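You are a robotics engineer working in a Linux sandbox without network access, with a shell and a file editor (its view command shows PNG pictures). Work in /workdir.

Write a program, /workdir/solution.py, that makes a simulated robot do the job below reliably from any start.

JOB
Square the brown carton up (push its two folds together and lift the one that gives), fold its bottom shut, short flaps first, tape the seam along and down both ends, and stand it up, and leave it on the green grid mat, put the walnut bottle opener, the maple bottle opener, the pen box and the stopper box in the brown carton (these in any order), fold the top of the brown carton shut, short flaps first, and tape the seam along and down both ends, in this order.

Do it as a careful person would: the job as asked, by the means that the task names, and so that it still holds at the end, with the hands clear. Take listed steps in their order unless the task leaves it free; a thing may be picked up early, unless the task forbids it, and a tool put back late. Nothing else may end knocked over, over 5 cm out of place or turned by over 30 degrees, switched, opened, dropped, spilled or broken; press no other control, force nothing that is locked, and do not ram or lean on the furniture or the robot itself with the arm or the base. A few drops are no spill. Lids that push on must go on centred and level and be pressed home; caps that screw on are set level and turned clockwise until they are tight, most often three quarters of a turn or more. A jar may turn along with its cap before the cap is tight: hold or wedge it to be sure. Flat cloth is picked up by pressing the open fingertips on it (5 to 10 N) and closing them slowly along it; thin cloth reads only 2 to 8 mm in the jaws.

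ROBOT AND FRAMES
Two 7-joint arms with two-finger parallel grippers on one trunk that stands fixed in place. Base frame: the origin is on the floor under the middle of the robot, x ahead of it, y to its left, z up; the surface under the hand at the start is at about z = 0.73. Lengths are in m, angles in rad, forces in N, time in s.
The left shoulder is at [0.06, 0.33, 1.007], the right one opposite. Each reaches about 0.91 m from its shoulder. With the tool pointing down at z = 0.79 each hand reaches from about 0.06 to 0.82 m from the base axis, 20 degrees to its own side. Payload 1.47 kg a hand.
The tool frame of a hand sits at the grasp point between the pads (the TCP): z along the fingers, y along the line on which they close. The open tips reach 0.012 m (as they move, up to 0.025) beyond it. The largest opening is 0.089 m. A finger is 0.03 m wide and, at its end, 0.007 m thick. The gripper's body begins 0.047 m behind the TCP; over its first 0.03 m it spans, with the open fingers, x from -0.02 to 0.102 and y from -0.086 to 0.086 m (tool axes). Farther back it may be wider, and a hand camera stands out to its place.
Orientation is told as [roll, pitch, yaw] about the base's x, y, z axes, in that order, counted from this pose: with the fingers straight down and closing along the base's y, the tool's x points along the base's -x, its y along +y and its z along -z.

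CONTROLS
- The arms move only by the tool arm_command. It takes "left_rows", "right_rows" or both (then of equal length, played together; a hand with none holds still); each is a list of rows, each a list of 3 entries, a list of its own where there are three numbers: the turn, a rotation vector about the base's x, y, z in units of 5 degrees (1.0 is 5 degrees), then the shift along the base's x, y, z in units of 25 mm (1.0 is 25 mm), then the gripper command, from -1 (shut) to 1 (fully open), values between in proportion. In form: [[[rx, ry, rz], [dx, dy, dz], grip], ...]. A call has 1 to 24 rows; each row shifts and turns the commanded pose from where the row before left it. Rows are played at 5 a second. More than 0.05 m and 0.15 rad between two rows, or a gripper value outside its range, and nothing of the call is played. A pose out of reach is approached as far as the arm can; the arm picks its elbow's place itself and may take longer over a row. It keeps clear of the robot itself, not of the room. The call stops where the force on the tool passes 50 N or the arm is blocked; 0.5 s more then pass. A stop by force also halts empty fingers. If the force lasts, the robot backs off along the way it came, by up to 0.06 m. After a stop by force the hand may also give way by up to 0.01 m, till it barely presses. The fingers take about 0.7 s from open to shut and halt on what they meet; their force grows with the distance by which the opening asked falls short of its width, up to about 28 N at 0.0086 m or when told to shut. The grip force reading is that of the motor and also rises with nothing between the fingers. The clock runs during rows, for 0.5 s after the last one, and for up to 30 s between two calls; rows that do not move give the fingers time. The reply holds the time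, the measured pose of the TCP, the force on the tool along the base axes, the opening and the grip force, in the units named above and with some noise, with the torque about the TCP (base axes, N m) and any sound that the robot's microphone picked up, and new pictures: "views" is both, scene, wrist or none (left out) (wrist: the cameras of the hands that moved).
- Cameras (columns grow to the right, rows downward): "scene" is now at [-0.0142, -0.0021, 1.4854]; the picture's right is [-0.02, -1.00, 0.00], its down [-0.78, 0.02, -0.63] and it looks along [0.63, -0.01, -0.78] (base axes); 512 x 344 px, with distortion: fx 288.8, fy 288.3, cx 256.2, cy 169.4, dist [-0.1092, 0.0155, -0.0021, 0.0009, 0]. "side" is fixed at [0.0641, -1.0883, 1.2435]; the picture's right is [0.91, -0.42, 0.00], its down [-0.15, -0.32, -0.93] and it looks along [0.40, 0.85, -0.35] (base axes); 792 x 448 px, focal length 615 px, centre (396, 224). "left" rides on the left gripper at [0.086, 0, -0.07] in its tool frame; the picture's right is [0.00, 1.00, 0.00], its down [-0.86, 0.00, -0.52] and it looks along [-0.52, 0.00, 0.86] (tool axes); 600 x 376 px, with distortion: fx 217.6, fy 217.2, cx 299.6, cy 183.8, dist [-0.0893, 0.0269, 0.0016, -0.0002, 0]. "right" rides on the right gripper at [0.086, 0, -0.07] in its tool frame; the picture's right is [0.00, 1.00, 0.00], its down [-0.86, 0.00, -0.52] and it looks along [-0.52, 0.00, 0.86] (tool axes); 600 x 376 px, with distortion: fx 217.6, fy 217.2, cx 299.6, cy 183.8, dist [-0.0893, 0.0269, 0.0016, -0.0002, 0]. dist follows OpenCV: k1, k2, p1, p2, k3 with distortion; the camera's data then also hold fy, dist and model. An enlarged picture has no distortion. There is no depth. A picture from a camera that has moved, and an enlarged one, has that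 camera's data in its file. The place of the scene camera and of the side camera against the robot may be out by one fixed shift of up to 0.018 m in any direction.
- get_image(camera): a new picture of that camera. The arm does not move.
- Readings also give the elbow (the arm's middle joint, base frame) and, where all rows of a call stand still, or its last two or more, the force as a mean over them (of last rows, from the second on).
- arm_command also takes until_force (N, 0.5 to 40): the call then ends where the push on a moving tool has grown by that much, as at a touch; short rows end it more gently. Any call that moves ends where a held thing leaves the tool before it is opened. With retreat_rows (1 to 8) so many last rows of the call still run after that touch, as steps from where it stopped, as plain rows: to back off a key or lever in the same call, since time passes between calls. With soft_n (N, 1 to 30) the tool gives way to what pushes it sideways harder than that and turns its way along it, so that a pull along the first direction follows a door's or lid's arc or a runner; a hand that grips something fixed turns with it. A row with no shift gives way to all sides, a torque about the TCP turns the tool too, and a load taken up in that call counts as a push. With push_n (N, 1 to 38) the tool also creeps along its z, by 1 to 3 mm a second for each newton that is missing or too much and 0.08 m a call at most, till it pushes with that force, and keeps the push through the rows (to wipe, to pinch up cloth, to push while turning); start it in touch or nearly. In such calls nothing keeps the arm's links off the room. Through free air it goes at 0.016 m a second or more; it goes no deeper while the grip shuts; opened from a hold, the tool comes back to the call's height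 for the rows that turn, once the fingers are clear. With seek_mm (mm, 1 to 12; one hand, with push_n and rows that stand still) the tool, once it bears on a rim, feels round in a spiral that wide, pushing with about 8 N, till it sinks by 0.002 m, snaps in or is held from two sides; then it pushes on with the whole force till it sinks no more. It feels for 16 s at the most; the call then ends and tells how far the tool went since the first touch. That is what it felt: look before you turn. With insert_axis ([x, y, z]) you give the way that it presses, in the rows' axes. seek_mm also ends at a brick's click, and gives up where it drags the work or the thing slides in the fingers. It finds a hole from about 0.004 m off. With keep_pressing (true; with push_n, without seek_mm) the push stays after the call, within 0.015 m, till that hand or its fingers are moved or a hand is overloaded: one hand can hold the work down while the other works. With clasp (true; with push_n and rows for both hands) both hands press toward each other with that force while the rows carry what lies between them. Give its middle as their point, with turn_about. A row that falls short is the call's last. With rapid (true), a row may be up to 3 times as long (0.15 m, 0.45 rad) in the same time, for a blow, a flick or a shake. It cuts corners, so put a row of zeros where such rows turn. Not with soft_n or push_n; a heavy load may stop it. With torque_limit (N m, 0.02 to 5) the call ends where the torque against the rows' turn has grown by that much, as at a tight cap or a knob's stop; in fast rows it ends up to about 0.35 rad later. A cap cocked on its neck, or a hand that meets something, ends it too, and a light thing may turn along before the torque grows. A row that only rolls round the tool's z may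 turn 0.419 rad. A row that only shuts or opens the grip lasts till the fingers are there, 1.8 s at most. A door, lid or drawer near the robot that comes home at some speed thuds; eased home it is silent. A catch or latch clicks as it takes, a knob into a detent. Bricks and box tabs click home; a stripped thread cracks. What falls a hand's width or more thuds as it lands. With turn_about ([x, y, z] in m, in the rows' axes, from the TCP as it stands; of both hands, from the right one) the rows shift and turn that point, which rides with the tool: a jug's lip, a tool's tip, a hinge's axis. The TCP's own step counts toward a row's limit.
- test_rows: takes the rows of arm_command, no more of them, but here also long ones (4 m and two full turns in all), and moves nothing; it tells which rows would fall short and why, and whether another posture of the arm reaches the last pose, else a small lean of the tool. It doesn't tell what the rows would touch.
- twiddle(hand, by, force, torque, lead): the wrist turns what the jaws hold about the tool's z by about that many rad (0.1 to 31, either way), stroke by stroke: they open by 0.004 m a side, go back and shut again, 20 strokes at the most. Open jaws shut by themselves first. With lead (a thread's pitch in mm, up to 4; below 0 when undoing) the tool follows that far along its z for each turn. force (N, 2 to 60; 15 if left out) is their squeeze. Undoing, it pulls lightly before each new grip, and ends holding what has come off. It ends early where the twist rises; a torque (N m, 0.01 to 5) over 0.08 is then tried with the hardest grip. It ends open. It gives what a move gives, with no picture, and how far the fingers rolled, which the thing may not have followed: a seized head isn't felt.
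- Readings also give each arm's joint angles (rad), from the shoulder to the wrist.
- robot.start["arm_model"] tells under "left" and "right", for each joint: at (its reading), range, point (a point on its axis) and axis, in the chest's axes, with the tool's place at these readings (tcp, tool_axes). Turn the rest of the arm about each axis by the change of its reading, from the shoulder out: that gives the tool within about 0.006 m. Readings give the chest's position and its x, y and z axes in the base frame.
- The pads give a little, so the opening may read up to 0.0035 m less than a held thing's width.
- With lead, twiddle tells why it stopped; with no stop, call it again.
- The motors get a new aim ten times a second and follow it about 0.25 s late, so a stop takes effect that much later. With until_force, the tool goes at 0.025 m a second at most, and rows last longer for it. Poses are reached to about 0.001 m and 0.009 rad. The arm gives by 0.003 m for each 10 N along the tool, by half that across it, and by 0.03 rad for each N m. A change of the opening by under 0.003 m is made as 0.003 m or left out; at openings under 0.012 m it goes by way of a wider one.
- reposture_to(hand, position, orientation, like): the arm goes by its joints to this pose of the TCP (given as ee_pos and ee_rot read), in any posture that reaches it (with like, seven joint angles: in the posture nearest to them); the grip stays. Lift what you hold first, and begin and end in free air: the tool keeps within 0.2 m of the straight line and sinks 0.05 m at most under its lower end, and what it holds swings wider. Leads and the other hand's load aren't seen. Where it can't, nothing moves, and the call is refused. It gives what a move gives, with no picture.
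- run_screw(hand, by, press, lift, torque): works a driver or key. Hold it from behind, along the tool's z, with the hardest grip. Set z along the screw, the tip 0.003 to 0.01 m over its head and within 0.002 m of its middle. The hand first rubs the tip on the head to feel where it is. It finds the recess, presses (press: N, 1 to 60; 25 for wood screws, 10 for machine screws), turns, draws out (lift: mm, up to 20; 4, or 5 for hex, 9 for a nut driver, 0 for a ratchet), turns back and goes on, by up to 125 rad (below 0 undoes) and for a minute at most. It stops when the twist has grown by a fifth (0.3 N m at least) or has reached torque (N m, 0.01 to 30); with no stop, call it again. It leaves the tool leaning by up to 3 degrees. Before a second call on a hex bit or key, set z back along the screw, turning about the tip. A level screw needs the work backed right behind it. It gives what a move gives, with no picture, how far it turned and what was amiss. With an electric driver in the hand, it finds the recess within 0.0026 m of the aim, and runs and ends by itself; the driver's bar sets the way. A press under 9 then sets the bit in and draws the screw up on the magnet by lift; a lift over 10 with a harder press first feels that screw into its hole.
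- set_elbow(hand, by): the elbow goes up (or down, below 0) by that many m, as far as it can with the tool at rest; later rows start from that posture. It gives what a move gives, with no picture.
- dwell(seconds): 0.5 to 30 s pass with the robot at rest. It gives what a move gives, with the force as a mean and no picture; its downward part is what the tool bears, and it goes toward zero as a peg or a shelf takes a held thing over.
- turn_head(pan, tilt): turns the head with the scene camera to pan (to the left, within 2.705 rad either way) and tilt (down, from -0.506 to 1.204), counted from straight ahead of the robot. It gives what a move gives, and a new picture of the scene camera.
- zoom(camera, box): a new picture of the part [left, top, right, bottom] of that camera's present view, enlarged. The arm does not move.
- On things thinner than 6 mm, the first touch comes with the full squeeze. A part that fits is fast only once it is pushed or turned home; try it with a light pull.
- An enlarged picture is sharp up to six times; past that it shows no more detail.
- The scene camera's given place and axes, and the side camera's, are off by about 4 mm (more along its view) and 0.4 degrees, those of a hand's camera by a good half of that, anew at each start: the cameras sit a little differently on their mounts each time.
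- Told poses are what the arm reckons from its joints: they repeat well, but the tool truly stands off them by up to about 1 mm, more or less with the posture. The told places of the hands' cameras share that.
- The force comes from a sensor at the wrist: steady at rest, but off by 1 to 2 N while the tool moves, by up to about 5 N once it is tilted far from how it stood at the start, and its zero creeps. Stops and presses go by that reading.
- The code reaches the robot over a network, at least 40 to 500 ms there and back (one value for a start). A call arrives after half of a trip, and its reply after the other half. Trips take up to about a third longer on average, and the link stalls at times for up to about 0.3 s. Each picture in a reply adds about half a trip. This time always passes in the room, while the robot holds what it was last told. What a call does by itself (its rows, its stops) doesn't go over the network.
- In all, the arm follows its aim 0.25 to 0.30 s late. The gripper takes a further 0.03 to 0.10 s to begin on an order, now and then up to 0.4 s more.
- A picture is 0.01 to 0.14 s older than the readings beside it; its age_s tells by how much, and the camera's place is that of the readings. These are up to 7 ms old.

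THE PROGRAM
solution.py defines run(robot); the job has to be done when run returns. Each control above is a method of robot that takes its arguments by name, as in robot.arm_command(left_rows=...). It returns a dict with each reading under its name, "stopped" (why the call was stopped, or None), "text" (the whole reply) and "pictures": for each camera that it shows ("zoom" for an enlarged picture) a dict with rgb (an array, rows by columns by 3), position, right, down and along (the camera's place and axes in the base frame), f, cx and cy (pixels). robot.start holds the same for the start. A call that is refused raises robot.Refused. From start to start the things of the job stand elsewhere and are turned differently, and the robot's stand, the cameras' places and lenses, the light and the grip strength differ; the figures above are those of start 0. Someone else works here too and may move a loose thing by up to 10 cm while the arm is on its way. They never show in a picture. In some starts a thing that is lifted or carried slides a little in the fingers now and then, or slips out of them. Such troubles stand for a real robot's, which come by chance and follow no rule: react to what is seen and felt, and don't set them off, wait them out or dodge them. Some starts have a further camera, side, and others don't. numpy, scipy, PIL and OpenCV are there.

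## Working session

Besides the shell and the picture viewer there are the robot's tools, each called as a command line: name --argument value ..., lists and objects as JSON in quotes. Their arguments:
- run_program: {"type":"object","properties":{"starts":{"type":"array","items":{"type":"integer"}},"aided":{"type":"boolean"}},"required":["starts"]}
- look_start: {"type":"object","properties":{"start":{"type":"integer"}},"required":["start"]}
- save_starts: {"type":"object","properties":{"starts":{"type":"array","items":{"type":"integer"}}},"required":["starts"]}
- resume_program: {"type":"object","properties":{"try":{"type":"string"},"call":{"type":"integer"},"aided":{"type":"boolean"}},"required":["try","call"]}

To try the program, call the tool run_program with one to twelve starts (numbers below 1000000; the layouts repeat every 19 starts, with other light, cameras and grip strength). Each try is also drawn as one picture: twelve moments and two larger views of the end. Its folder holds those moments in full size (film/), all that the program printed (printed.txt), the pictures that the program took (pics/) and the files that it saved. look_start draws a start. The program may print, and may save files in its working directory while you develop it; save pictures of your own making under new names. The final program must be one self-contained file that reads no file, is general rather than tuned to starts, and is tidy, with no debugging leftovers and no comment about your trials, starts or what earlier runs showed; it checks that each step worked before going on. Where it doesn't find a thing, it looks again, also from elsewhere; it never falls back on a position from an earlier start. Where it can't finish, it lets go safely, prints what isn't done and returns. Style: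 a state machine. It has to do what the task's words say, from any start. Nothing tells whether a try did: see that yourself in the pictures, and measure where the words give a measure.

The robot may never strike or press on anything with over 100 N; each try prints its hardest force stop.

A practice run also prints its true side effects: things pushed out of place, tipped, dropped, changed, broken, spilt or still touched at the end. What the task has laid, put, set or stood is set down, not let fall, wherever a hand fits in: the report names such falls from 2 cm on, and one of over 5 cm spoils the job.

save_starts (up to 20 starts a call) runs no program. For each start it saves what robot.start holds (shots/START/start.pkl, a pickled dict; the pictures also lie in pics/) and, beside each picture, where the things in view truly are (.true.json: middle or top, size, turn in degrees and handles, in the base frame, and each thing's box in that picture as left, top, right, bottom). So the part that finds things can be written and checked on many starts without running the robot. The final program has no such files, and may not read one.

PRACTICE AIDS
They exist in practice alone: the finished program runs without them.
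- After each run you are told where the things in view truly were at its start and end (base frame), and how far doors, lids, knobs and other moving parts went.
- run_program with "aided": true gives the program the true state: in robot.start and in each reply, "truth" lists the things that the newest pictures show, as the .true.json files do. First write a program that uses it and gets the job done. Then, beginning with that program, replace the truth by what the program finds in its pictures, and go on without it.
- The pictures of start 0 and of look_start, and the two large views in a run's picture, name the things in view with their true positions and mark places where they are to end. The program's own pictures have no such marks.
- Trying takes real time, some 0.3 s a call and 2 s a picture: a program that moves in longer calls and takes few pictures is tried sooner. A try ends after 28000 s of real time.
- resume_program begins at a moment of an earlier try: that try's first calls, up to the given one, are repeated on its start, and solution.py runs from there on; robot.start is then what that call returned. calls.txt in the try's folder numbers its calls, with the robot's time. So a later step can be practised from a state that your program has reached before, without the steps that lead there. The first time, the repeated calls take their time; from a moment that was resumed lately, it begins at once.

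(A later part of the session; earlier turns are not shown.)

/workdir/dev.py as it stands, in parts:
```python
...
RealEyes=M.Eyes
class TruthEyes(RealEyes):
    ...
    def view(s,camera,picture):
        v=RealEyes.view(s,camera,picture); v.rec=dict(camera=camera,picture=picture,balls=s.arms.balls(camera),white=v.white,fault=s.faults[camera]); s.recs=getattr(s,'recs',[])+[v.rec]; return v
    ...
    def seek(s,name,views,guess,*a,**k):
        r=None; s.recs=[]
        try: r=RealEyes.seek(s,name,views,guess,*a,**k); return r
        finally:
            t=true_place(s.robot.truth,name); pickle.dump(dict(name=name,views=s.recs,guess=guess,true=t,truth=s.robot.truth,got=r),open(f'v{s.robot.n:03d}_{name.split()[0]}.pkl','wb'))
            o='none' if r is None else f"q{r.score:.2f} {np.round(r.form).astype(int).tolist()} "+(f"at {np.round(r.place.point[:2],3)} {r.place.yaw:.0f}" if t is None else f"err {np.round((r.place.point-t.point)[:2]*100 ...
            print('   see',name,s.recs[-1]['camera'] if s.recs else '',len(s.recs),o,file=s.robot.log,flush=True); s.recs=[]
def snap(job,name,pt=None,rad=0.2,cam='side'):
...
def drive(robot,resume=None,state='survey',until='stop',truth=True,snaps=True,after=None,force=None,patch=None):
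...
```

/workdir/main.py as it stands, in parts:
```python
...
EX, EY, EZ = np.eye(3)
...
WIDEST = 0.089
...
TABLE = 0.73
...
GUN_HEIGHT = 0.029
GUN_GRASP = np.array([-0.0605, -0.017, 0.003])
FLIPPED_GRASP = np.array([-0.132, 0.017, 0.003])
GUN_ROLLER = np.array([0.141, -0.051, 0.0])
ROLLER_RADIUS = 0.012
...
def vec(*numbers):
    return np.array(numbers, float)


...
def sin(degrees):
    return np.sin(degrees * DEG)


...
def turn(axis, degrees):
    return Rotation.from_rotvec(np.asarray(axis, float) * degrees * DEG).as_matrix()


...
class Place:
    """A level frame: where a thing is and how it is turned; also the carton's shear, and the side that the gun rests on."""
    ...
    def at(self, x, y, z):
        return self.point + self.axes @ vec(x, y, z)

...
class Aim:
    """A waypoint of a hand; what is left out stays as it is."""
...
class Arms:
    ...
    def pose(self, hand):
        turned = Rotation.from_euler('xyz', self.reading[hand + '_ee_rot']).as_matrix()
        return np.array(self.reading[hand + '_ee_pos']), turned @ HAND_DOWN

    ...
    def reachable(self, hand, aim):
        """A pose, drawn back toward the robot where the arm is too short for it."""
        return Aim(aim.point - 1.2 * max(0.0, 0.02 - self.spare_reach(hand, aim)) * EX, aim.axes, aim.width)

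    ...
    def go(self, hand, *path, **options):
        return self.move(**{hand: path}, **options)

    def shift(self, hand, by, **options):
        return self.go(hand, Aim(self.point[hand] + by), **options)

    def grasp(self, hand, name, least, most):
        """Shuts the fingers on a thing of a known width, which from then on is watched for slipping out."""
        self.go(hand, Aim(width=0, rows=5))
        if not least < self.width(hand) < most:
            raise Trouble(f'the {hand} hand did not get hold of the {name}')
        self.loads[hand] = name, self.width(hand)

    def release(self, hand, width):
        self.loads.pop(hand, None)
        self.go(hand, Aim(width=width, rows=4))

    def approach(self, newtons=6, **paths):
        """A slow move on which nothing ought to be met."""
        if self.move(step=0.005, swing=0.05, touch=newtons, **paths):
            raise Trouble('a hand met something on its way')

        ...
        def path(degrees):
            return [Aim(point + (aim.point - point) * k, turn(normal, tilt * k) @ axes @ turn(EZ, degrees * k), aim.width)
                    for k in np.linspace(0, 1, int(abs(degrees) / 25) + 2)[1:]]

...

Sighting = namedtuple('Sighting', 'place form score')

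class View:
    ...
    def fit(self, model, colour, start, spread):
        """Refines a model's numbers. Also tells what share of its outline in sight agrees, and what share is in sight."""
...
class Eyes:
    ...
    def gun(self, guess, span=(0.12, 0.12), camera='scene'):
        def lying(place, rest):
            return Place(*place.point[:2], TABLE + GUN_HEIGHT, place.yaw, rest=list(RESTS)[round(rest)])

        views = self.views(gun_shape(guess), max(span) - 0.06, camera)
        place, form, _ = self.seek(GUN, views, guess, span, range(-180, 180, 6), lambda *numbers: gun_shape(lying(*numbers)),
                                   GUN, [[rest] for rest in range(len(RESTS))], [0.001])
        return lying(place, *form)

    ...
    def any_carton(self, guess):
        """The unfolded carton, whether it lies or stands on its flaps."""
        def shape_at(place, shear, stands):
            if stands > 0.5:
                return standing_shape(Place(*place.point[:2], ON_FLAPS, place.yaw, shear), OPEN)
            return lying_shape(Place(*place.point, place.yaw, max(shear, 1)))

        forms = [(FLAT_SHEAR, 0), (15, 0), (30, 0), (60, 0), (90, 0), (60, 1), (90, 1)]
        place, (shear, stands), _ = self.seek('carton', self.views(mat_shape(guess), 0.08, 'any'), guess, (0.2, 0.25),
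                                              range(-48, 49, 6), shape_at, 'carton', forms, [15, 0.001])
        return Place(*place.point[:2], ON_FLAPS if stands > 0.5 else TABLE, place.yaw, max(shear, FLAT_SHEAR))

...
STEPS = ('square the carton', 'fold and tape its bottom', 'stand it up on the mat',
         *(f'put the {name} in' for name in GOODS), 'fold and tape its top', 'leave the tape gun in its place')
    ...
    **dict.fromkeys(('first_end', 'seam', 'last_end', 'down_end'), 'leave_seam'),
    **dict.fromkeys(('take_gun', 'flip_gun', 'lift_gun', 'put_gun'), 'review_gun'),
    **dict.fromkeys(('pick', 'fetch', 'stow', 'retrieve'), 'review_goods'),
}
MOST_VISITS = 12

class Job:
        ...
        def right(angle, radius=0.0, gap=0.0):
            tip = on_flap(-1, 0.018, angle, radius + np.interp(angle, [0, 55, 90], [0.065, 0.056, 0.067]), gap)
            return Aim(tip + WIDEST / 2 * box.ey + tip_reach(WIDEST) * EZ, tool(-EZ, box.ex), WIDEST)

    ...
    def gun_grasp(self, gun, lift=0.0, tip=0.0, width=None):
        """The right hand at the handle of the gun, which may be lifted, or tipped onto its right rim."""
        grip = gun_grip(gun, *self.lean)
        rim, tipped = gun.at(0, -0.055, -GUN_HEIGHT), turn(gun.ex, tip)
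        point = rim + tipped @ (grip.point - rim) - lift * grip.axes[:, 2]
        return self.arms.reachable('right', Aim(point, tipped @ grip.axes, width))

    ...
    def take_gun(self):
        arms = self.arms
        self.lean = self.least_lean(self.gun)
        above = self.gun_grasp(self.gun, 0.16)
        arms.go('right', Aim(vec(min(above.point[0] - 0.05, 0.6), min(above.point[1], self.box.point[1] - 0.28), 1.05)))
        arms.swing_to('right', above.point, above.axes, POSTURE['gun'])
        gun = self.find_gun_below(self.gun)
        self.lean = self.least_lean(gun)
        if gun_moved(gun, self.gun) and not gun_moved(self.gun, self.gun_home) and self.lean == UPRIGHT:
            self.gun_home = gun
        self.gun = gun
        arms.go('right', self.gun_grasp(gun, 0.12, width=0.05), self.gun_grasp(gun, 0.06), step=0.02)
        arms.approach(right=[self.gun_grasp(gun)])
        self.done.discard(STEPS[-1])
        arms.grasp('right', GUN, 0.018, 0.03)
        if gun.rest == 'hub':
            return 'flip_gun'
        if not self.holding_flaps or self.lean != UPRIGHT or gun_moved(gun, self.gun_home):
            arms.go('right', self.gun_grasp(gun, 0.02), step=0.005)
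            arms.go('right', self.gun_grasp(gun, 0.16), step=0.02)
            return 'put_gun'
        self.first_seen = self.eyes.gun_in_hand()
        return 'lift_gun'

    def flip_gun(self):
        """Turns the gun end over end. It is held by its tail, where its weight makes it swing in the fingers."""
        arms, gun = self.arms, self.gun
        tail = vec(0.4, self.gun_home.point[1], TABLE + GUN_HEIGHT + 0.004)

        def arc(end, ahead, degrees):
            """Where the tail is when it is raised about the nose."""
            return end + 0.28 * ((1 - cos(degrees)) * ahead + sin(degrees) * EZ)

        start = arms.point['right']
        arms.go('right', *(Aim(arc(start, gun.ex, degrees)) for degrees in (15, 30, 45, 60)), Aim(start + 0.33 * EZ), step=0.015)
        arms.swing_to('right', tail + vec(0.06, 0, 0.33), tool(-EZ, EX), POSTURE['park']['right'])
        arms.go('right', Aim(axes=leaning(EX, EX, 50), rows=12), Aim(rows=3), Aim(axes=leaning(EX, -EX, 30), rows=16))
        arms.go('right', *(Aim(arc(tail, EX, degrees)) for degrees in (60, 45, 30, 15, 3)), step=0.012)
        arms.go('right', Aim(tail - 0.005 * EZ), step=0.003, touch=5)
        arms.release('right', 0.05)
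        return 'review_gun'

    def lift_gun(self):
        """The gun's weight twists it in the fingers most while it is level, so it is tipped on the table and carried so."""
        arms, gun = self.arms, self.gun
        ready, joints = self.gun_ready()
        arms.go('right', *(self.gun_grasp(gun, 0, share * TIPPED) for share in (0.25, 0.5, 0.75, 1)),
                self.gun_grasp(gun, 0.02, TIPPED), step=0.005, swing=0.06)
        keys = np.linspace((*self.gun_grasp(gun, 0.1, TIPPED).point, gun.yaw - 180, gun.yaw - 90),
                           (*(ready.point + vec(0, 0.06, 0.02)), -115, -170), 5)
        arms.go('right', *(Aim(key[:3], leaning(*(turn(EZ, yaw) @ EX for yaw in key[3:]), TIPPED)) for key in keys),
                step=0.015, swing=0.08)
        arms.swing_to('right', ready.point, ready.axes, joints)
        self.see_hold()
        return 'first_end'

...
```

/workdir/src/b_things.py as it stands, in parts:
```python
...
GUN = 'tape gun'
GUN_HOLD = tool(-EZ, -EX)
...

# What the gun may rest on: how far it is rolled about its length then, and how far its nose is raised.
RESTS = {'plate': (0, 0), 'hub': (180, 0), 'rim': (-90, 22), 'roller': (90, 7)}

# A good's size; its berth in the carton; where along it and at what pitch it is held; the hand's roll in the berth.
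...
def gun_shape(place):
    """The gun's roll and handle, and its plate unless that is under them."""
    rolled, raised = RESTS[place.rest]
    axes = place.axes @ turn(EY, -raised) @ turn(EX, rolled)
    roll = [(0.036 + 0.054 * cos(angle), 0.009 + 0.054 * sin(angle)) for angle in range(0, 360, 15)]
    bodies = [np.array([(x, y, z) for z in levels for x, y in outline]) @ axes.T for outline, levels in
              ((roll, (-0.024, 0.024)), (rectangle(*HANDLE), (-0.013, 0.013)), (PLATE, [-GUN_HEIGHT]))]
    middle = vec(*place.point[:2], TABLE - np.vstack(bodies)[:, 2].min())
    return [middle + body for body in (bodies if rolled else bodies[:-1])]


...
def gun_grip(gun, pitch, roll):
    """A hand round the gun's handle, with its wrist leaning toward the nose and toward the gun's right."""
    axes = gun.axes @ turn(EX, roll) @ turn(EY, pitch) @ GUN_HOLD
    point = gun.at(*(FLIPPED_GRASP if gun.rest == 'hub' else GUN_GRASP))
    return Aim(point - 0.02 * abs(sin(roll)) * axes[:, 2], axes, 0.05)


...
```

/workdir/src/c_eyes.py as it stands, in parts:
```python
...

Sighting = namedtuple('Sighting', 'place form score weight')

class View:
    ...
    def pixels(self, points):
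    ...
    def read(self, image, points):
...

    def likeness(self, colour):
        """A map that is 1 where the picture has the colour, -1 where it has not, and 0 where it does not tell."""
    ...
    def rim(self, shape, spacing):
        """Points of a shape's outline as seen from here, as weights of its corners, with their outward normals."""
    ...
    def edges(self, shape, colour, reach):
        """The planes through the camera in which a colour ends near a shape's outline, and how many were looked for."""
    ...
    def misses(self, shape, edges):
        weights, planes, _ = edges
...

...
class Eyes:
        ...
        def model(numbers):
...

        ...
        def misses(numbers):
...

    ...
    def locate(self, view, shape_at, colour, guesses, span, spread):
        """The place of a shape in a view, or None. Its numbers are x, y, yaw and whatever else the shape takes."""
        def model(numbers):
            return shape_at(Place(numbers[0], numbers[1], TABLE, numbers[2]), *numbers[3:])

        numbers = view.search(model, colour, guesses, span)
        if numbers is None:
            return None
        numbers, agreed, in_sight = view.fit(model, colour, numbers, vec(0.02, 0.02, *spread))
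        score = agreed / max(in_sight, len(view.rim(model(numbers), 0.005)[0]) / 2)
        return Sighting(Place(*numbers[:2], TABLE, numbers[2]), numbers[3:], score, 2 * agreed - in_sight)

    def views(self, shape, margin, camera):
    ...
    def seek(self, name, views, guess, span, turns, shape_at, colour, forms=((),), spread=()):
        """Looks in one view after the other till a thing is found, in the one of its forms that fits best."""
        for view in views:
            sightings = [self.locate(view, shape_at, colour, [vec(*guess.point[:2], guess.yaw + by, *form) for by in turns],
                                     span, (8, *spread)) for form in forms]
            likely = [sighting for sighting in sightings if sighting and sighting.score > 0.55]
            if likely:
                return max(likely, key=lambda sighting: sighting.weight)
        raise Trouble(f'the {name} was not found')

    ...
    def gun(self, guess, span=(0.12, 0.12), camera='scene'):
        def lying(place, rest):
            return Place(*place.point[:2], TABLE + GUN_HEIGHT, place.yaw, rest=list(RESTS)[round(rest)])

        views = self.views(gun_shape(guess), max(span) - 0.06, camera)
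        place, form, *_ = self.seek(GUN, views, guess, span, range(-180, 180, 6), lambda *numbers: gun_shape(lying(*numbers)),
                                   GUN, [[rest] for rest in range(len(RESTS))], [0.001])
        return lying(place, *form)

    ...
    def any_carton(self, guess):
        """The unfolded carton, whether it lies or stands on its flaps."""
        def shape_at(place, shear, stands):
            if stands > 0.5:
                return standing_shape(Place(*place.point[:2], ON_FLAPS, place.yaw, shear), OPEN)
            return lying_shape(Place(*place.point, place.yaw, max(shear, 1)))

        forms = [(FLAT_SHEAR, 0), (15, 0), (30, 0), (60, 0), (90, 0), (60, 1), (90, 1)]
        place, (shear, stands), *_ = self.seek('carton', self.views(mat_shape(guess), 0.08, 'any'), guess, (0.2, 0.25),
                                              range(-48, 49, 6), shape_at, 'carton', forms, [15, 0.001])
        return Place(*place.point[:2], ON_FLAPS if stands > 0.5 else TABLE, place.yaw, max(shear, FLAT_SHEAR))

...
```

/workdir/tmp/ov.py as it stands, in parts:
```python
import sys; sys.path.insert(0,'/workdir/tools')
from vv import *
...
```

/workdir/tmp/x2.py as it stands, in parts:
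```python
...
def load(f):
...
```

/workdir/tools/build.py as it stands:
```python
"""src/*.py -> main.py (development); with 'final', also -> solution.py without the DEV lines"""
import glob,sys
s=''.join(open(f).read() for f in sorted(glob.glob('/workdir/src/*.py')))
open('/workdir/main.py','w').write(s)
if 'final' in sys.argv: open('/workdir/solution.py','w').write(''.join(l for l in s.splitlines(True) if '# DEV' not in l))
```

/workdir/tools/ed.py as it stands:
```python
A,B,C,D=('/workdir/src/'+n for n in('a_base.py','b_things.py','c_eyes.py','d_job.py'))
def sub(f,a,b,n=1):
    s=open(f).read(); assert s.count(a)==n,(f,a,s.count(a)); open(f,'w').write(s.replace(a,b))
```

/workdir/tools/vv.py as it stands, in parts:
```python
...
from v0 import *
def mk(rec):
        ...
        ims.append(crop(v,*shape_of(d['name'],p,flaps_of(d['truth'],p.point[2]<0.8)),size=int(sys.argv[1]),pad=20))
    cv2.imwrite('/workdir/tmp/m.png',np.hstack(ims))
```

```bash
cd /workdir && tools/py - <<'E'
import sys; sys.path.insert(0,'/workdir/tools')
from ed import *
s=open(C).read()
s=s.replace("place, form, *_ = self.seek(","place, form, _ = self.seek(").replace("place, (shear, stands), *_ = self.seek(","place, (shear, stands), _ = self.seek(")
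open(C,'w').write(s)
sub(C,"'place form score weight')","'place form score')")
sub(C,'''        score = agreed / max(in_sight, len(view.rim(model(numbers), 0.005)[0]) / 2)
        return Sighting(Place(*numbers[:2], TABLE, numbers[2]), numbers[3:], score, 2 * agreed - in_sight)
''','''        self.shares = getattr(self, 'shares', []) + [agreed / max(in_sight, len(view.rim(model(numbers), 0.005)[0]) / 2)]  # DEV
        if agreed < 0.55 * max(in_sight, len(view.rim(model(numbers), 0.005)[0]) / 2):
            return None
        return Sighting(Place(*numbers[:2], TABLE, numbers[2]), numbers[3:], 2 * agreed - in_sight)
''')
sub(C,'''            likely = [sighting for sighting in sightings if sighting and sighting.score > 0.55]
            if likely:
                return max(likely, key=lambda sighting: sighting.weight)
''','''            if any(sightings):
                return max(filter(None, sightings), key=lambda sighting: sighting.score)
''')
sub(A,"FLIPPED_GRASP = np.array([-0.132, 0.017, 0.003])\n","")
sub(B,'''# What the gun may rest on: how far it is rolled about its length then, and how far its nose is raised.
RESTS = {'plate': (0, 0), 'hub': (180, 0), 'rim': (-90, 22), 'roller': (90, 7)}
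''','''# What the gun may rest on: how far it is then rolled and its nose raised, where it is gripped, and how thick it is there.
Rest = namedtuple('Rest', 'rolled raised grasp thick')
RESTS = {
    'plate': Rest(0, 0, GUN_GRASP, 0.022),
    'hub': Rest(180, 0, (-0.132, 0.017, 0.003), 0.022),
    'rim': Rest(-90, 22, (0.036, 0, 0.076), 0.054),
    'roller': Rest(90, 7, (0.036, 0, 0.076), 0.054),
}
''')
sub(B,"rolled, raised = RESTS[place.rest]","rolled, raised, *_ = RESTS[place.rest]")
sub(B,'''    """A hand round the gun's handle, with its wrist leaning toward the nose and toward the gun's right."""
    axes = gun.axes @ turn(EX, roll) @ turn(EY, pitch) @ GUN_HOLD
    point = gun.at(*(FLIPPED_GRASP if gun.rest == 'hub' else GUN_GRASP))
    return Aim(point - 0.02 * abs(sin(roll)) * axes[:, 2], axes, 0.05)
''','''    """A hand round the gun, with its wrist leaning toward the nose and toward the gun's right."""
    rest, axes = RESTS[gun.rest], gun.axes @ turn(EX, roll) @ turn(EY, pitch) @ GUN_HOLD
    return Aim(gun.at(*rest.grasp) - 0.02 * abs(sin(roll)) * axes[:, 2], axes, rest.thick + 0.028)
''')
sub(D,'''        """The right hand at the handle of the gun, which may be lifted, or tipped onto its right rim."""''','''        """The right hand at the gun, which may be lifted, or tipped onto its right rim."""''')
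sub(D,'''        arms.go('right', self.gun_grasp(gun, 0.12, width=0.05), self.gun_grasp(gun, 0.06), step=0.02)
        arms.approach(right=[self.gun_grasp(gun)])
        self.done.discard(STEPS[-1])
        arms.grasp('right', GUN, 0.018, 0.03)
        if gun.rest == 'hub':
            return 'flip_gun'
''','''        thick = RESTS[gun.rest].thick
        arms.go('right', self.gun_grasp(gun, 0.12, width=thick + 0.028), self.gun_grasp(gun, 0.06), step=0.02)
        arms.approach(right=[self.gun_grasp(gun)])
        self.done.discard(STEPS[-1])
        arms.grasp('right', GUN, 0.8 * thick, 1.35 * thick)
        if gun.rest != 'plate':
            return 'flip_gun' if gun.rest == 'hub' else 'topple_gun'
''')
sub(D,'''    def lift_gun(self):''','''    def topple_gun(self):
        """Slides the gun, which stands on edge, to where there is room round it, and tips it over onto its plate."""
        arms, gun, home = self.arms, self.gun, self.gun_home.point
        fall = sin(RESTS[gun.rest].rolled) * gun.ey
        way = vec(min(home[0], 0.58), home[1] - 0.04, home[2]) - 0.08 * fall - gun.point
        arms.shift('right', way + 0.002 * EZ, step=0.01)
        arms.release('right', WIDEST)
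        arms.shift('right', 0.08 * fall, step=0.008)
        return 'review_gun'

    def lift_gun(self):''')
sub(D,"('take_gun', 'flip_gun', 'lift_gun', 'put_gun')","('take_gun', 'flip_gun', 'topple_gun', 'lift_gun', 'put_gun')")
s=open('dev.py').read()
s=s.replace("r=None; s.recs=[]\n        try: r=RealEyes.seek","r=None; s.recs=[]; s.shares=[]\n        try: r=RealEyes.seek").replace('''f"q{r.score:.2f} {np''','''f"n{r.score} {np''').replace("len(s.recs),o,file","len(s.recs),'q'+'/'.join('%.0f'%(100*q) for q in s.shares),o,file")
open('dev.py','w').write(s)
E
python3 tools/build.py; cat > solution.py <<'E'
import sys; sys.path.insert(0,'/workdir')
from dev import *
def run(robot): drive(robot,resume='/workdir/runs/075_start140/m147_review_gun.pkl',until='check_tape',snaps=True)
E
```

```text
(no output)
```

resume_program --try "075_start140" --call 147 --aided true

```text
start 140: the program ran to its end; ended at 784 s after 197 calls; force stops 0; side effects: none; picture: runs/076_start140/film.png
truly, at the start (base frame, m): brown carton middle [0.656, -0.108, 0.732], turned -74.0 degrees; green grid mat top [0.638, -0.11, 0.73], turned -90.0 degrees; walnut bottle opener middle [0.553, 0.14, 0.741], turned -100.0 degrees; brown carton inside top [0.616, -0.119, 0.808], turned -74.0 degrees; maple bottle opener middle [0.493, 0.262, 0.741], turned -4.0 degrees; pen box middle [0.696, 0.325, 0.743], turned -122.0 degrees; stopper box middle [0.732, 0.174, 0.749], turned -133.0 degrees; brown carton left bottom flap middle [0.567, -0.097, 0.738], turned to 0.0 degrees (shut 90.0, open 0.0); brown carton front bottom flap middle [0.573, -0.132, 0.732], turned to 0.0 degrees (shut 90.0, open 0.0); brown carton left wall middle [0.646, -0.074, 0.738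], turned to 2.0 degrees (shut 90.0, open 0.0); brown carton back bottom flap middle [0.615, -0.276, 0.741], turned to 0.0 degrees (shut 90.0, open 0.0); brown carton right bottom flap middle [0.629, -0.308, 0.734], turned to -0.0 degrees (shut 90.0, open 0.0); brown carton back wall middle [0.698, -0.251, 0.741], turned to 178.0 degrees (shut 90.0, open 0.0); brown carton left top flap middle [0.726, -0.051, 0.738], turned to 0.0 degrees (shut 90.0, open 0.0); brown carton front top flap middle [0.739, -0.083, 0.732], turned to 0.0 degrees (shut 90.0, open 0.0)
truly, at the end (base frame, m): brown carton middle [0.503, -0.174, 0.854], turned -76.0 degrees; green grid mat top [0.638, -0.11, 0.73], turned -90.0 degrees; walnut bottle opener middle [0.553, 0.14, 0.741], turned -100.0 degrees; brown carton inside top [0.578, -0.155, 0.896], turned -76.0 degrees; maple bottle opener middle [0.493, 0.262, 0.741], turned -4.0 degrees; pen box middle [0.696, 0.325, 0.743], turned -122.0 degrees; stopper box middle [0.732, 0.174, 0.749], turned -133.0 degrees; red tape gun middle [0.556, -0.478, 0.779], turned 69.0 degrees
truly, parts that move: brown carton left bottom flap turns from 90 (shut) to 0 (open) degrees: 0 at the start, -0.1 to 90 on the way, 89.9 at the end; brown carton front bottom flap turns from 90 (shut) to 0 (open) degrees: 0 at the start, 0 to 90.3 on the way, 90.2 at the end; brown carton left wall turns from 90 (shut) to 0 (open) degrees: 2 at the start, 2 to 135 on the way, 89.8 at the end; brown carton back bottom flap turns from 90 (shut) to 0 (open) degrees: 0 at the start, -14.3 to 90.3 on the way, 90.2 at the end; brown carton right bottom flap turns from 90 (shut) to 0 (open) degrees: -0 at the start, -0.9 to 90.2 on the way, 89.9 at the end; brown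 carton back wall turns from 90 (shut) to 0 (open) degrees: 178 at the start, 45 to 178 on the way, 90.2 at the end; brown carton left top flap turns from 90 (shut) to 0 (open) degrees: 0 at the start, -1.4 to 0 on the way, -1.1 at the end; brown carton front top flap turns from 90 (shut) to 0 (open) degrees: 0 at the start, -0.4 to 3.5 on the way, 0.1 at the end
147:review_gun 152:take_gun 160:topple_gun 164:review_gun 169:take_gun 177:topple_gun 181:review_gun 186:take_gun 194:topple_gun 198:review_gun 203:take_gun 211:topple_gun 215:review_gun 220:take_gun 228:topple_gun 232:review_gun 237:take_gun 245:topple_gun 249:review_gun 254:take_gun 262:topple_gun 266:review_gun 271:take_gun 279:topple_gun 283:review_gun 288:take_gun 296:topple_gun 300:review_gun 305:take_gun 313:topple_gun 317:review_gun 322:take_gun 330:topple_gun 334:review_gun 339:take_gun 340:give_up !! Not done: fold and tape its bottom; stand it up on the mat; put the maple bottle opener in; put the stopper box in; put the walnut bottle opener in; put the pen box in; fold and tape its top; leave the tape gun in its place
real 356
```

```bash
cd /workdir && cat > tools/st <<'E'
#!/bin/bash
sed -E 's/(bb|fb|lb|rb|lw|lt|rt|ft|bt)[-0-9]+\??//g; s/; the commanded pose.*//; s/ q\[[^]]*\] e\[[^]]*\]//; s/the force on the tool changed by as much as was asked/TOUCH/; s/(map|sto|wal|pen)\[[^]]*\]\/[-0-9]+\/[0-9]+//g; s/  +/ /g' | cut -c1-${X:-200}
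E
chmod +x tools/st; head -42 runs/076_start140/log.txt | tools/st; ls runs/076_start140/s1[56]*png
```

```text
== review_gun
148 back_off:930 t370 R[0.623 -0.61 0.955] F[-0.3 0.3 -0.2] w40 c[0.503, -0.174, 0.854] y-76.0 t90
149 back_off:934 t372 R[0.591 -0.593 1.04] F[-0.3 0.3 -0.4] w40 
150 back_off:935 t375 R[0.36 -0.56 1.121] F[0.1 0.0 -0.2] w40 
 see tape gun scene 1 q26/16/63/28 n29 [2] err [-2.2 -1.5] -0.5 sh90
== take_gun
153 take_gun:1338 t382 R[0.6 -0.498 1.05] F[0.1 0.1 -0.2] w40 
154 take_gun:1339 t385 R[0.656 -0.498 0.995] F[0.0 0.0 0.0] w40 
155 find_gun_below:1331 t386 R[0.638 -0.464 0.982] F[0.0 0.0 -0.1] w89 
 see tape gun right 1 q23/20/61/28 n19 [2] err [-3.5 -1.7] -1.5 sh90
157 take_gun:1346 t391 R[0.655 -0.499 0.895] F[0.0 -0.1 0.4] w82 
158 take_gun:1347 t394 R[0.655 -0.498 0.835] F[0.0 0.0 -0.1] w82 
159 take_gun:1349 t396 R[0.655 -0.499 0.836] F[0.2 1.0 2.4] w54 [tape at [670, -532, 779] y117 t90]
== topple_gun
161 topple_gun:1382 t401 R[0.492 -0.482 0.836] F[1.0 0.3 -0.4] w54 [tape in [36, 1, 57]]
162 topple_gun:1383 t403 R[0.492 -0.482 0.836] F[-0.1 0.2 -0.2] w89 [tape at [507, -515, 779] y117 t90]
163 topple_gun:1384 t406 R[0.564 -0.446 0.837] F[-1.1 0.0 0.2] w89 [tape at [560, -493, 779] y103 t90]
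== review_gun
165 back_off:930 t408 R[0.564 -0.446 0.837] F[-0.8 0.2 -0.1] w89 
166 back_off:934 t411 R[0.564 -0.446 1.039] F[0.0 -0.1 -0.2] w89 
167 back_off:935 t413 R[0.36 -0.56 1.12] F[-0.1 -0.1 -0.1] w89 
 see tape gun scene 1 q31/14/79/21 n65 [2] err [-3.6 -0. ] 1.6 sh90
== take_gun
170 take_gun:1338 t419 R[0.498 -0.458 1.05] F[0.0 -0.2 0.4] w89 
171 take_gun:1339 t421 R[0.548 -0.458 0.995] F[-0.1 0.0 0.0] w89 
172 find_gun_below:1331 t422 R[0.537 -0.419 0.982] F[0.1 0.0 -0.1] w89 
 see tape gun right 1 q21/28/67/50 n28 [2] err [-3.3 -1.2] -0.4 sh90
174 take_gun:1346 t426 R[0.548 -0.459 0.895] F[-0.1 0.0 0.2] w82 
175 take_gun:1347 t430 R[0.548 -0.459 0.835] F[0.0 0.1 0.2] w82 
176 take_gun:1349 t432 R[0.548 -0.459 0.836] F[-0.9 0.2 2.7] w54 [tape at [555, -494, 779] y104 t90]
== topple_gun
178 topple_gun:1382 t434 R[0.493 -0.461 0.836] F[0.1 0.4 -2.0] w54 [tape in [36, 1, 57]]
179 topple_gun:1383 t436 R[0.494 -0.461 0.837] F[0.0 0.0 0.0] w89 [tape at [500, -496, 779] y103 t90]
180 topple_gun:1384 t439 R[0.571 -0.442 0.836] F[-0.8 0.0 -0.2] w89 [tape at [556, -488, 779] y89 t90]
== review_gun
182 back_off:930 t442 R[0.572 -0.442 0.837] F[-1.0 0.0 -0.1] w89 
183 back_off:934 t445 R[0.572 -0.442 1.04] F[0.0 -0.1 -0.3] w89 
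184 back_off:935 t447 R[0.359 -0.56 1.119] F[0.0 -0.2 0.0] w89 
 see tape gun scene 1 q38/22/79/34 n65 [2] err [-3.9 -0.5] 2.1 sh90
== take_gun
187 take_gun:1338 t454 R[0.502 -0.452 1.051] F[-0.1 0.0 0.6] w89 
188 take_gun:1339 t456 R[0.551 -0.451 0.995] F[-0.1 0.0 0.2] w89 
runs/076_start140/s151_review_gun.png
runs/076_start140/s159_take_gun.png
runs/076_start140/s163_topple_gun.png
runs/076_start140/s168_review_gun.png
```

```bash
cd /workdir; tools/py - <<'E'
import sys; sys.path.insert(0,'/workdir/tools')
from ed import *
sub(D,'''        arms, gun, home = self.arms, self.gun, self.gun_home.point
        fall = sin(RESTS[gun.rest].rolled) * gun.ey
        way = vec(min(home[0], 0.58), home[1] - 0.04, home[2]) - 0.08 * fall - gun.point
        arms.shift('right', way + 0.002 * EZ, step=0.01)
        arms.release('right', WIDEST)
        arms.shift('right', 0.08 * fall, step=0.008)
        return 'review_gun'
''','''        arms, gun = self.arms, self.gun
        fall = sin(RESTS[gun.rest].rolled) * gun.ey
        arm, axes = arms.point['right'] - gun.at(0, 0, -GUN_HEIGHT) - 0.024 * fall, arms.axes['right']

        def tipped(foot, degrees):
            roll = turn(np.cross(EZ, fall), degrees)
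            return Aim(foot + roll @ arm, roll @ axes)

        foot = vec(self.mat.point[0] - 0.03, self.gun_home.point[1] - 0.04, TABLE + 0.002) - 0.055 * fall
        foot += arms.reachable('right', tipped(foot, 44)).point - tipped(foot, 44).point
        arms.go('right', *(tipped(foot, degrees) for degrees in range(0, 45, 11)), step=0.01, swing=0.06)
        return 'review_gun'
''')
E
python3 tools/build.py; sed -i 's/snaps=True/snaps=False/' solution.py; sed -i "s/^MOST_VISITS = 12/MOST_VISITS = 4/" main.py
```

```text
(no output)
```

resume_program --try "075_start140" --call 147 --aided true

```text
start 140: the program ran to its end; ended at 462 s after 39 calls; force stops 0; side effects: none; picture: runs/077_start140/film.png
truly, at the start (base frame, m): brown carton middle [0.656, -0.108, 0.732], turned -74.0 degrees; green grid mat top [0.638, -0.11, 0.73], turned -90.0 degrees; walnut bottle opener middle [0.553, 0.14, 0.741], turned -100.0 degrees; brown carton inside top [0.616, -0.119, 0.808], turned -74.0 degrees; maple bottle opener middle [0.493, 0.262, 0.741], turned -4.0 degrees; pen box middle [0.696, 0.325, 0.743], turned -122.0 degrees; stopper box middle [0.732, 0.174, 0.749], turned -133.0 degrees; brown carton left bottom flap middle [0.567, -0.097, 0.738], turned to 0.0 degrees (shut 90.0, open 0.0); brown carton front bottom flap middle [0.573, -0.132, 0.732], turned to 0.0 degrees (shut 90.0, open 0.0); brown carton left wall middle [0.646, -0.074, 0.738], turned to 2.0 degrees (shut 90.0, open 0.0); brown carton back bottom flap middle [0.615, -0.276, 0.741], turned to 0.0 degrees (shut 90.0, open 0.0); brown carton right bottom flap middle [0.629, -0.308, 0.734], turned to -0.0 degrees (shut 90.0, open 0.0); brown carton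 back wall middle [0.698, -0.251, 0.741], turned to 178.0 degrees (shut 90.0, open 0.0); brown carton left top flap middle [0.726, -0.051, 0.738], turned to 0.0 degrees (shut 90.0, open 0.0); brown carton front top flap middle [0.739, -0.083, 0.732], turned to 0.0 degrees (shut 90.0, open 0.0)
truly, at the end (base frame, m): brown carton middle [0.503, -0.174, 0.854], turned -76.0 degrees; walnut bottle opener middle [0.553, 0.14, 0.741], turned -100.0 degrees; brown carton inside top [0.578, -0.155, 0.896], turned -76.0 degrees; maple bottle opener middle [0.493, 0.262, 0.741], turned -4.0 degrees; pen box middle [0.696, 0.325, 0.743], turned -122.0 degrees; stopper box middle [0.732, 0.174, 0.749], turned -133.0 degrees; brown carton right wall middle [0.606, -0.264, 0.854], turned to 89.8 degrees (shut 90.0, open 0.0); brown carton right bottom flap middle [0.596, -0.227, 0.898], turned to 89.9 degrees (shut 90.0, open 0.0); red tape gun middle [0.654, -0.437, 0.759], turned -16.0 degrees; brown carton front bottom flap middle [0.54, -0.165, 0.902], turned to 90.2 degrees (shut 90.0, open 0.0); brown carton right top flap middle [0.606, -0.263, 0.772], turned to 0.9 degrees (shut 90.0, open 0.0); brown carton back bottom flap middle [0.615, -0.146, 0.902], turned to 90.2 degrees (shut 90.0, open 0.0); brown carton back wall middle [0.652, -0.136, 0.854], turned to 90.2 degrees (shut 90.0, open 0.0); brown carton front top flap middle [0.503, -0.174, 0.768], turned to 0.1 degrees (shut 90.0, open 0.0); brown carton left bottom flap middle [0.559, -0.084, 0.898], turned to 89.9 degrees (shut 90.0, open 0.0); brown carton back top flap middle [0.652, -0.136, 0.768], turned to 0.9 degrees (shut 90.0, open 0.0)
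truly, parts that move: brown carton left bottom flap turns from 90 (shut) to 0 (open) degrees: 0 at the start, 0 to 89.9 on the way, 89.9 at the end; brown carton front bottom flap turns from 90 (shut) to 0 (open) degrees: 0 at the start, 0 to 90.2 on the way, 90.2 at the end; brown carton left wall turns from 90 (shut) to 0 (open) degrees: 2 at the start, 2 to 2 on the way, 2 at the end; brown carton back bottom flap turns from 90 (shut) to 0 (open) degrees: 0 at the start, 0 to 90.2 on the way, 90.2 at the end; brown carton right bottom flap turns from 90 (shut) to 0 (open) degrees: -0 at the start, -0 to 89.9 on the way, 89.9 at the end; brown carton back wall turns from 90 (shut) to 0 (open) degrees: 178 at the start, 90.2 to 178 on the way, 90.2 at the end; brown carton left top flap turns from 90 (shut) to 0 (open) degrees: 0 at the start, 0 to 0 on the way, 0 at the end; brown carton front top flap turns from 90 (shut) to 0 (open) degrees: 0 at the start, 0 to 0.1 on the way, 0.1 at the end
147:review_gun 151:take_gun 158:topple_gun 160:review_gun 165:take_gun 177:put_gun real 92
```

```bash
cd /workdir && awk '/== topple/,0' runs/077_start140/log.txt | head -50 | tools/st
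```

```text
== topple_gun
159 topple_gun:1389 t402 R[0.565 -0.46 0.834] F[-0.2 0.0 -4.0] w54 [tape in [35, 1, 55]]
160 topple_gun:1389 t404 R[0.592 -0.446 0.822] F[0.1 0.0 -4.4] w54 
== review_gun
161 back_off:929 t406 R[0.592 -0.446 0.82] F[0.4 -0.2 -2.7] w54 [tape at [572, -495, 781] y102 t46] stopped in row 3 (right hand): TOUCH; the 
162 back_off:930 t408 R[0.591 -0.446 0.819] F[0.7 0.2 -0.5] w74 [tape at [577, -493, 779] y101 t41]
163 back_off:934 t409 R[0.613 -0.435 0.845] F[-0.3 -0.3 0.5] w74 right hand out of reach, approached as far as the arm can: row 2 (row 2: the arm is stretched; short by 0.006 m and 0.0 rad)
164 back_off:935 t412 R[0.359 -0.56 1.12] F[-0.1 -0.1 0.1] w73 [tape at [612, -481, 759] y103 t0]
 see tape gun scene 1 q81/50/51/30 n87 [0] err [-2. -1.2] 0.3 sh90
== take_gun
166 take_gun:1338 t418 R[0.59 -0.537 1.052] F[-0.2 0.2 0.0] w73 
167 take_gun:1339 t422 R[0.641 -0.537 0.922] F[-0.1 0.1 0.0] w73 
168 find_gun_below:1331 t423 R[0.631 -0.499 0.909] F[-0.1 -0.1 0.0] w89 
170 seek:116 t426 R[0.591 -0.499 0.95] F[-0.1 -0.2 0.6] w89 
 see tape gun scene 3 q48/48/26/27/48/19/27/22/82/49/48/28 n89 [0] err [-1.3 -1.8] 0.2 sh90
173 take_gun:1346 t433 R[0.641 -0.538 0.823] F[0.0 -0.3 0.6] w50 
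174 take_gun:1347 t437 R[0.641 -0.537 0.762] F[-0.1 0.0 -0.1] w50 
175 take_gun:1349 t439 R[0.641 -0.537 0.762] F[-0.2 0.5 0.5] w22 
176 take_gun:1353 t440 R[0.641 -0.539 0.782] F[0.2 0.0 -4.0] w22 [tape in [-62, 17, 3]]
177 take_gun:1354 t443 R[0.641 -0.538 0.921] F[-0.1 0.1 -4.5] w22 
== put_gun
178 put_gun:1489 t446 R[0.58 -0.466 0.958] F[0.1 0.0 -4.4] w22 
179 put_gun:1490 t448 R[0.58 -0.466 0.81] F[0.1 0.0 -3.6] w22 
180 put_gun:1491 t452 R[0.59 -0.437 0.769] F[0.0 0.0 -4.1] w22 !J7=3.07 
181 put_gun:1492 t454 R[0.59 -0.438 0.762] F[0.6 0.0 -1.9] w22 !J7=3.00 
182 put_gun:1493 t456 R[0.59 -0.437 0.761] F[0.0 0.1 0.2] w50 !J7=3.00 [tape at [654, -437, 759] y-16 t0]
183 put_gun:1494 t457 R[0.589 -0.438 0.833] F[-0.2 0.1 0.2] w50 !J7=3.03 
184 find_gun_below:1331 t458 R[0.628 -0.449 0.91] F[0.2 0.0 -0.2] w89 !J7=3.06 
 see tape gun right 1 q65/39/37/20 n42 [0] err [ 3.9 -1.8] 0.3 sh90
186 put_gun:1499 t462 R[0.589 -0.437 1.013] F[0.1 0.1 -0.3] w89 !J7=3.06 
```

```bash
cd /workdir && python3 tools/build.py && cat > tmp/ov.py <<'E'
import sys; sys.path.insert(0,'/workdir/tools')
from vv import *
ims=[]
for a in sys.argv[1:]:
    f,_,i=a.partition(':'); d=pickle.load(open(f,'rb')); v=mk(d['views'][int(i or 0)]); T=d['truth']['red tape gun']; rest={0:'plate',176:'hub',90:'rim'}[T['tilt']]
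    model=lambda n:M.gun_shape(M.Place(*n[:2],0,n[2],rest=rest)); n,ag,ins=v.fit(model,M.GUN,M.vec(*T['centre'][:2],T['yaw']),M.vec(.02,.02,8)); sh=model(n); print(a,ag,ins,round(ag/ins,2))
    w,n=v.rim(sh,0.005); P=w@np.vstack(sh); u=v.pixels(P)
    e=v.edges(sh,M.GUN,0.004); ok=np.abs(v.misses(sh,e))<0.002; U=v.pixels(e[0][ok]@np.vstack(sh))
    lo=np.maximum(u.min(0)-25,0).astype(int); hi=(u.max(0)+25).astype(int)
    for im in v.picture['rgb'],np.repeat((v.likeness(M.GUN)*127+128).astype(np.uint8)[...,None],3,2):
        im=im[lo[1]:hi[1],lo[0]:hi[0]]; s=min(420/im.shape[0],250/im.shape[1]); im=cv2.resize(im,None,fx=s,fy=s,interpolation=cv2.INTER_CUBIC)
        for p in u: cv2.circle(im,tuple(((p-lo)*s).astype(int)),1,(0,0,255),-1)
        for p in U: cv2.circle(im,tuple(((p-lo)*s).astype(int)),1,(0,255,0),-1)
        t=np.zeros((422,252,3),np.uint8); t[:im.shape[0],:im.shape[1]]=im; ims.append(t)
cv2.imwrite('tmp/m.png',np.hstack(ims)[...,::-1])
E
tools/py tmp/ov.py runs/077_start140/v172_tape.pkl:0 runs/077_start140/v185_tape.pkl runs/075_start114/v080_tape.pkl; grep -h "see tape gun right" runs/0{69,75}_*/log.txt | awk '{print $6}' | sort | head -30 | tr '\n' ' '; grep -h "see tape gun" runs/0{69,75}_*/log.txt | awk '{print $4,$5}' | sort | uniq -c
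```

```text
runs/077_start140/v172_tape.pkl:0 67 138 0.49
runs/077_start140/v185_tape.pkl 90 138 0.65
runs/075_start114/v080_tape.pkl 96 138 0.7
none none none none none none none none none none none none none none none none none q0.62 q0.66 q0.66 q0.66 q0.67 q0.67 q0.67 q0.67 q0.67 q0.67 q0.67 q0.67 q0.67     124 right 1
     17 right 3
     46 scene 1
```

View /workdir/tmp/m.png

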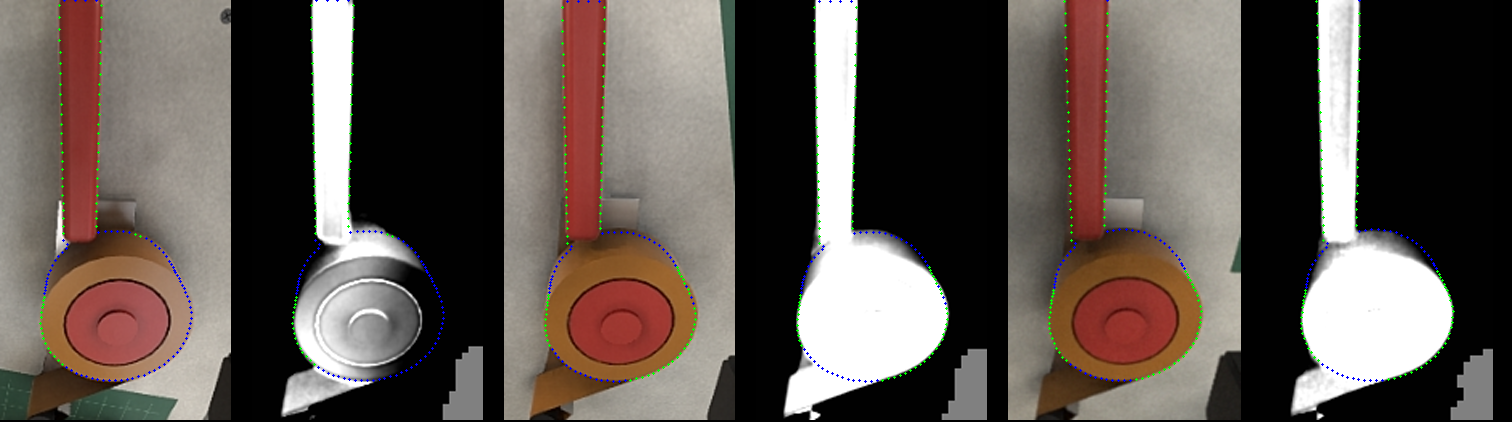

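```bash
cd /workdir && cat > tmp/gc.py <<'E'
import sys; sys.path.insert(0,'/workdir/tools')
from vv import *
import glob
from multiprocessing import Pool
F=sorted(glob.glob('runs/069_*/v*_tape.pkl'))[::2]+sorted(glob.glob('runs/075_start1[1245][13-8]/v*_tape.pkl'))[::2]+glob.glob('runs/077*/v*_tape.pkl')+glob.glob('runs/070*/v*_tape.pkl')+sorted(glob.glob('runs/076*/v*_tape.pkl'))[:8]+['runs/075_start129/v101_tape.pkl']
CAP=(-1,0.2,0.5,1)
def one(f):
    d=pickle.load(open(f,'rb')); T=d['truth'].get('red tape gun'); out=[]
    if not T or T['tilt'] not in(0,176,90): return []
    for r in d['views']:
        v=mk(r); rest={0:'plate',176:'hub',90:'rim'}[T['tilt']]; base=v.likeness(M.GUN); row=[]
        for cap in CAP:
            v.maps[M.GUN]=np.maximum(base,np.minimum(v.likeness('carton'),cap))
            model=lambda n:M.gun_shape(M.Place(*n[:2],0,n[2],rest=rest)); t=M.vec(*T['centre'][:2],T['yaw']); n,ag,ins=v.fit(model,M.GUN,t,M.vec(.02,.02,8))
            row.append([ag/max(ins,1),*((n-t)*[1e3,1e3,1])])
        if ins>40: out.append((r['camera'],rest,row))
    return out
R=sum(Pool(2).map(one,F),[])
for cam in 'scene','right':
  for rest in 'plate','hub','rim':
    a=np.array([r[2] for r in R if r[:2]==(cam,rest)])
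    for i,c in enumerate(CAP): print(cam,rest,len(a),c,np.round(np.percentile(a[:,i,0],[0,10,50]),2),np.round(a[:,i,1:].mean(0),1),np.round(a[:,i,1:].std(0),1))
E
tools/py tmp/gc.py
```

```text
scene plate 18 -1 [0.6  0.67 0.79] [ 0.7 -0.6  0.2] [1.2 1.1 0.2]
scene plate 18 0.2 [0.48 0.66 0.8 ] [ 0.6 -0.5  0.3] [1.1 1.1 0.2]
scene plate 18 0.5 [0.55 0.68 0.79] [ 0.6 -0.5  0.3] [1.1 1.1 0.2]
scene plate 18 1 [0.55 0.67 0.8 ] [ 0.6 -0.5  0.3] [1.1 1.1 0.2]
scene hub 9 -1 [0.53 0.54 0.65] [ 7.8 -2.8 -2.7] [0.2 0.1 0.1]
scene hub 9 0.2 [0.28 0.3  0.54] [ 7.7 -3.1 -2.8] [0.5 0.1 0.1]
scene hub 9 0.5 [0.33 0.37 0.6 ] [ 7.8 -3.  -2.8] [0.3 0.1 0. ]
scene hub 9 1 [0.41 0.42 0.58] [ 7.8 -3.  -2.8] [0.2 0.1 0. ]
scene rim 5 -1 [0.63 0.63 0.79] [-3.1 -0.6  0.9] [0.8 0.8 1.1]
scene rim 5 0.2 [0.65 0.65 0.72] [-3.9 -0.8  1.3] [0.4 0.9 0.8]
scene rim 5 0.5 [0.84 0.86 0.88] [-4.1 -0.4  1.4] [0.2 0.6 0.7]
scene rim 5 1 [0.84 0.86 0.89] [-4.  -0.4  1.3] [0.2 0.6 0.7]
right plate 53 -1 [0.49 0.67 0.71] [1.6 1.1 0.4] [1.2 1.1 0.3]
right plate 53 0.2 [0.62 0.73 0.8 ] [0.6 0.9 0.4] [0.9 1.  0.3]
right plate 53 0.5 [0.64 0.8  0.82] [0.6 0.9 0.4] [0.9 1.  0.3]
right plate 53 1 [0.67 0.81 0.82] [0.6 0.9 0.4] [0.9 1.  0.3]
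right hub 7 -1 [0.62 0.62 0.64] [ 0.5  1.9 -0.1] [0.8 3.4 1. ]
right hub 7 0.2 [0.5  0.58 0.73] [ 0.8  0.  -0.2] [0.5 0.5 0.7]
right hub 7 0.5 [0.64 0.66 0.73] [ 0.9 -0.1 -0.2] [0.6 0.5 0.7]
right hub 7 1 [0.66 0.68 0.74] [ 0.8  0.  -0.2] [0.6 0.5 0.7]
right rim 5 -1 [0.61 0.61 0.62] [-2.9 -1.5 -0.8] [0.5 0.6 0.5]
right rim 5 0.2 [0.57 0.57 0.62] [-2.9 -1.8 -0.9] [0.4 0.7 0.6]
right rim 5 0.5 [0.56 0.57 0.64] [-2.9 -1.8 -1. ] [0.4 0.7 0.5]
right rim 5 1 [0.55 0.56 0.63] [-2.9 -1.8 -1. ] [0.4 0.7 0.5]
```

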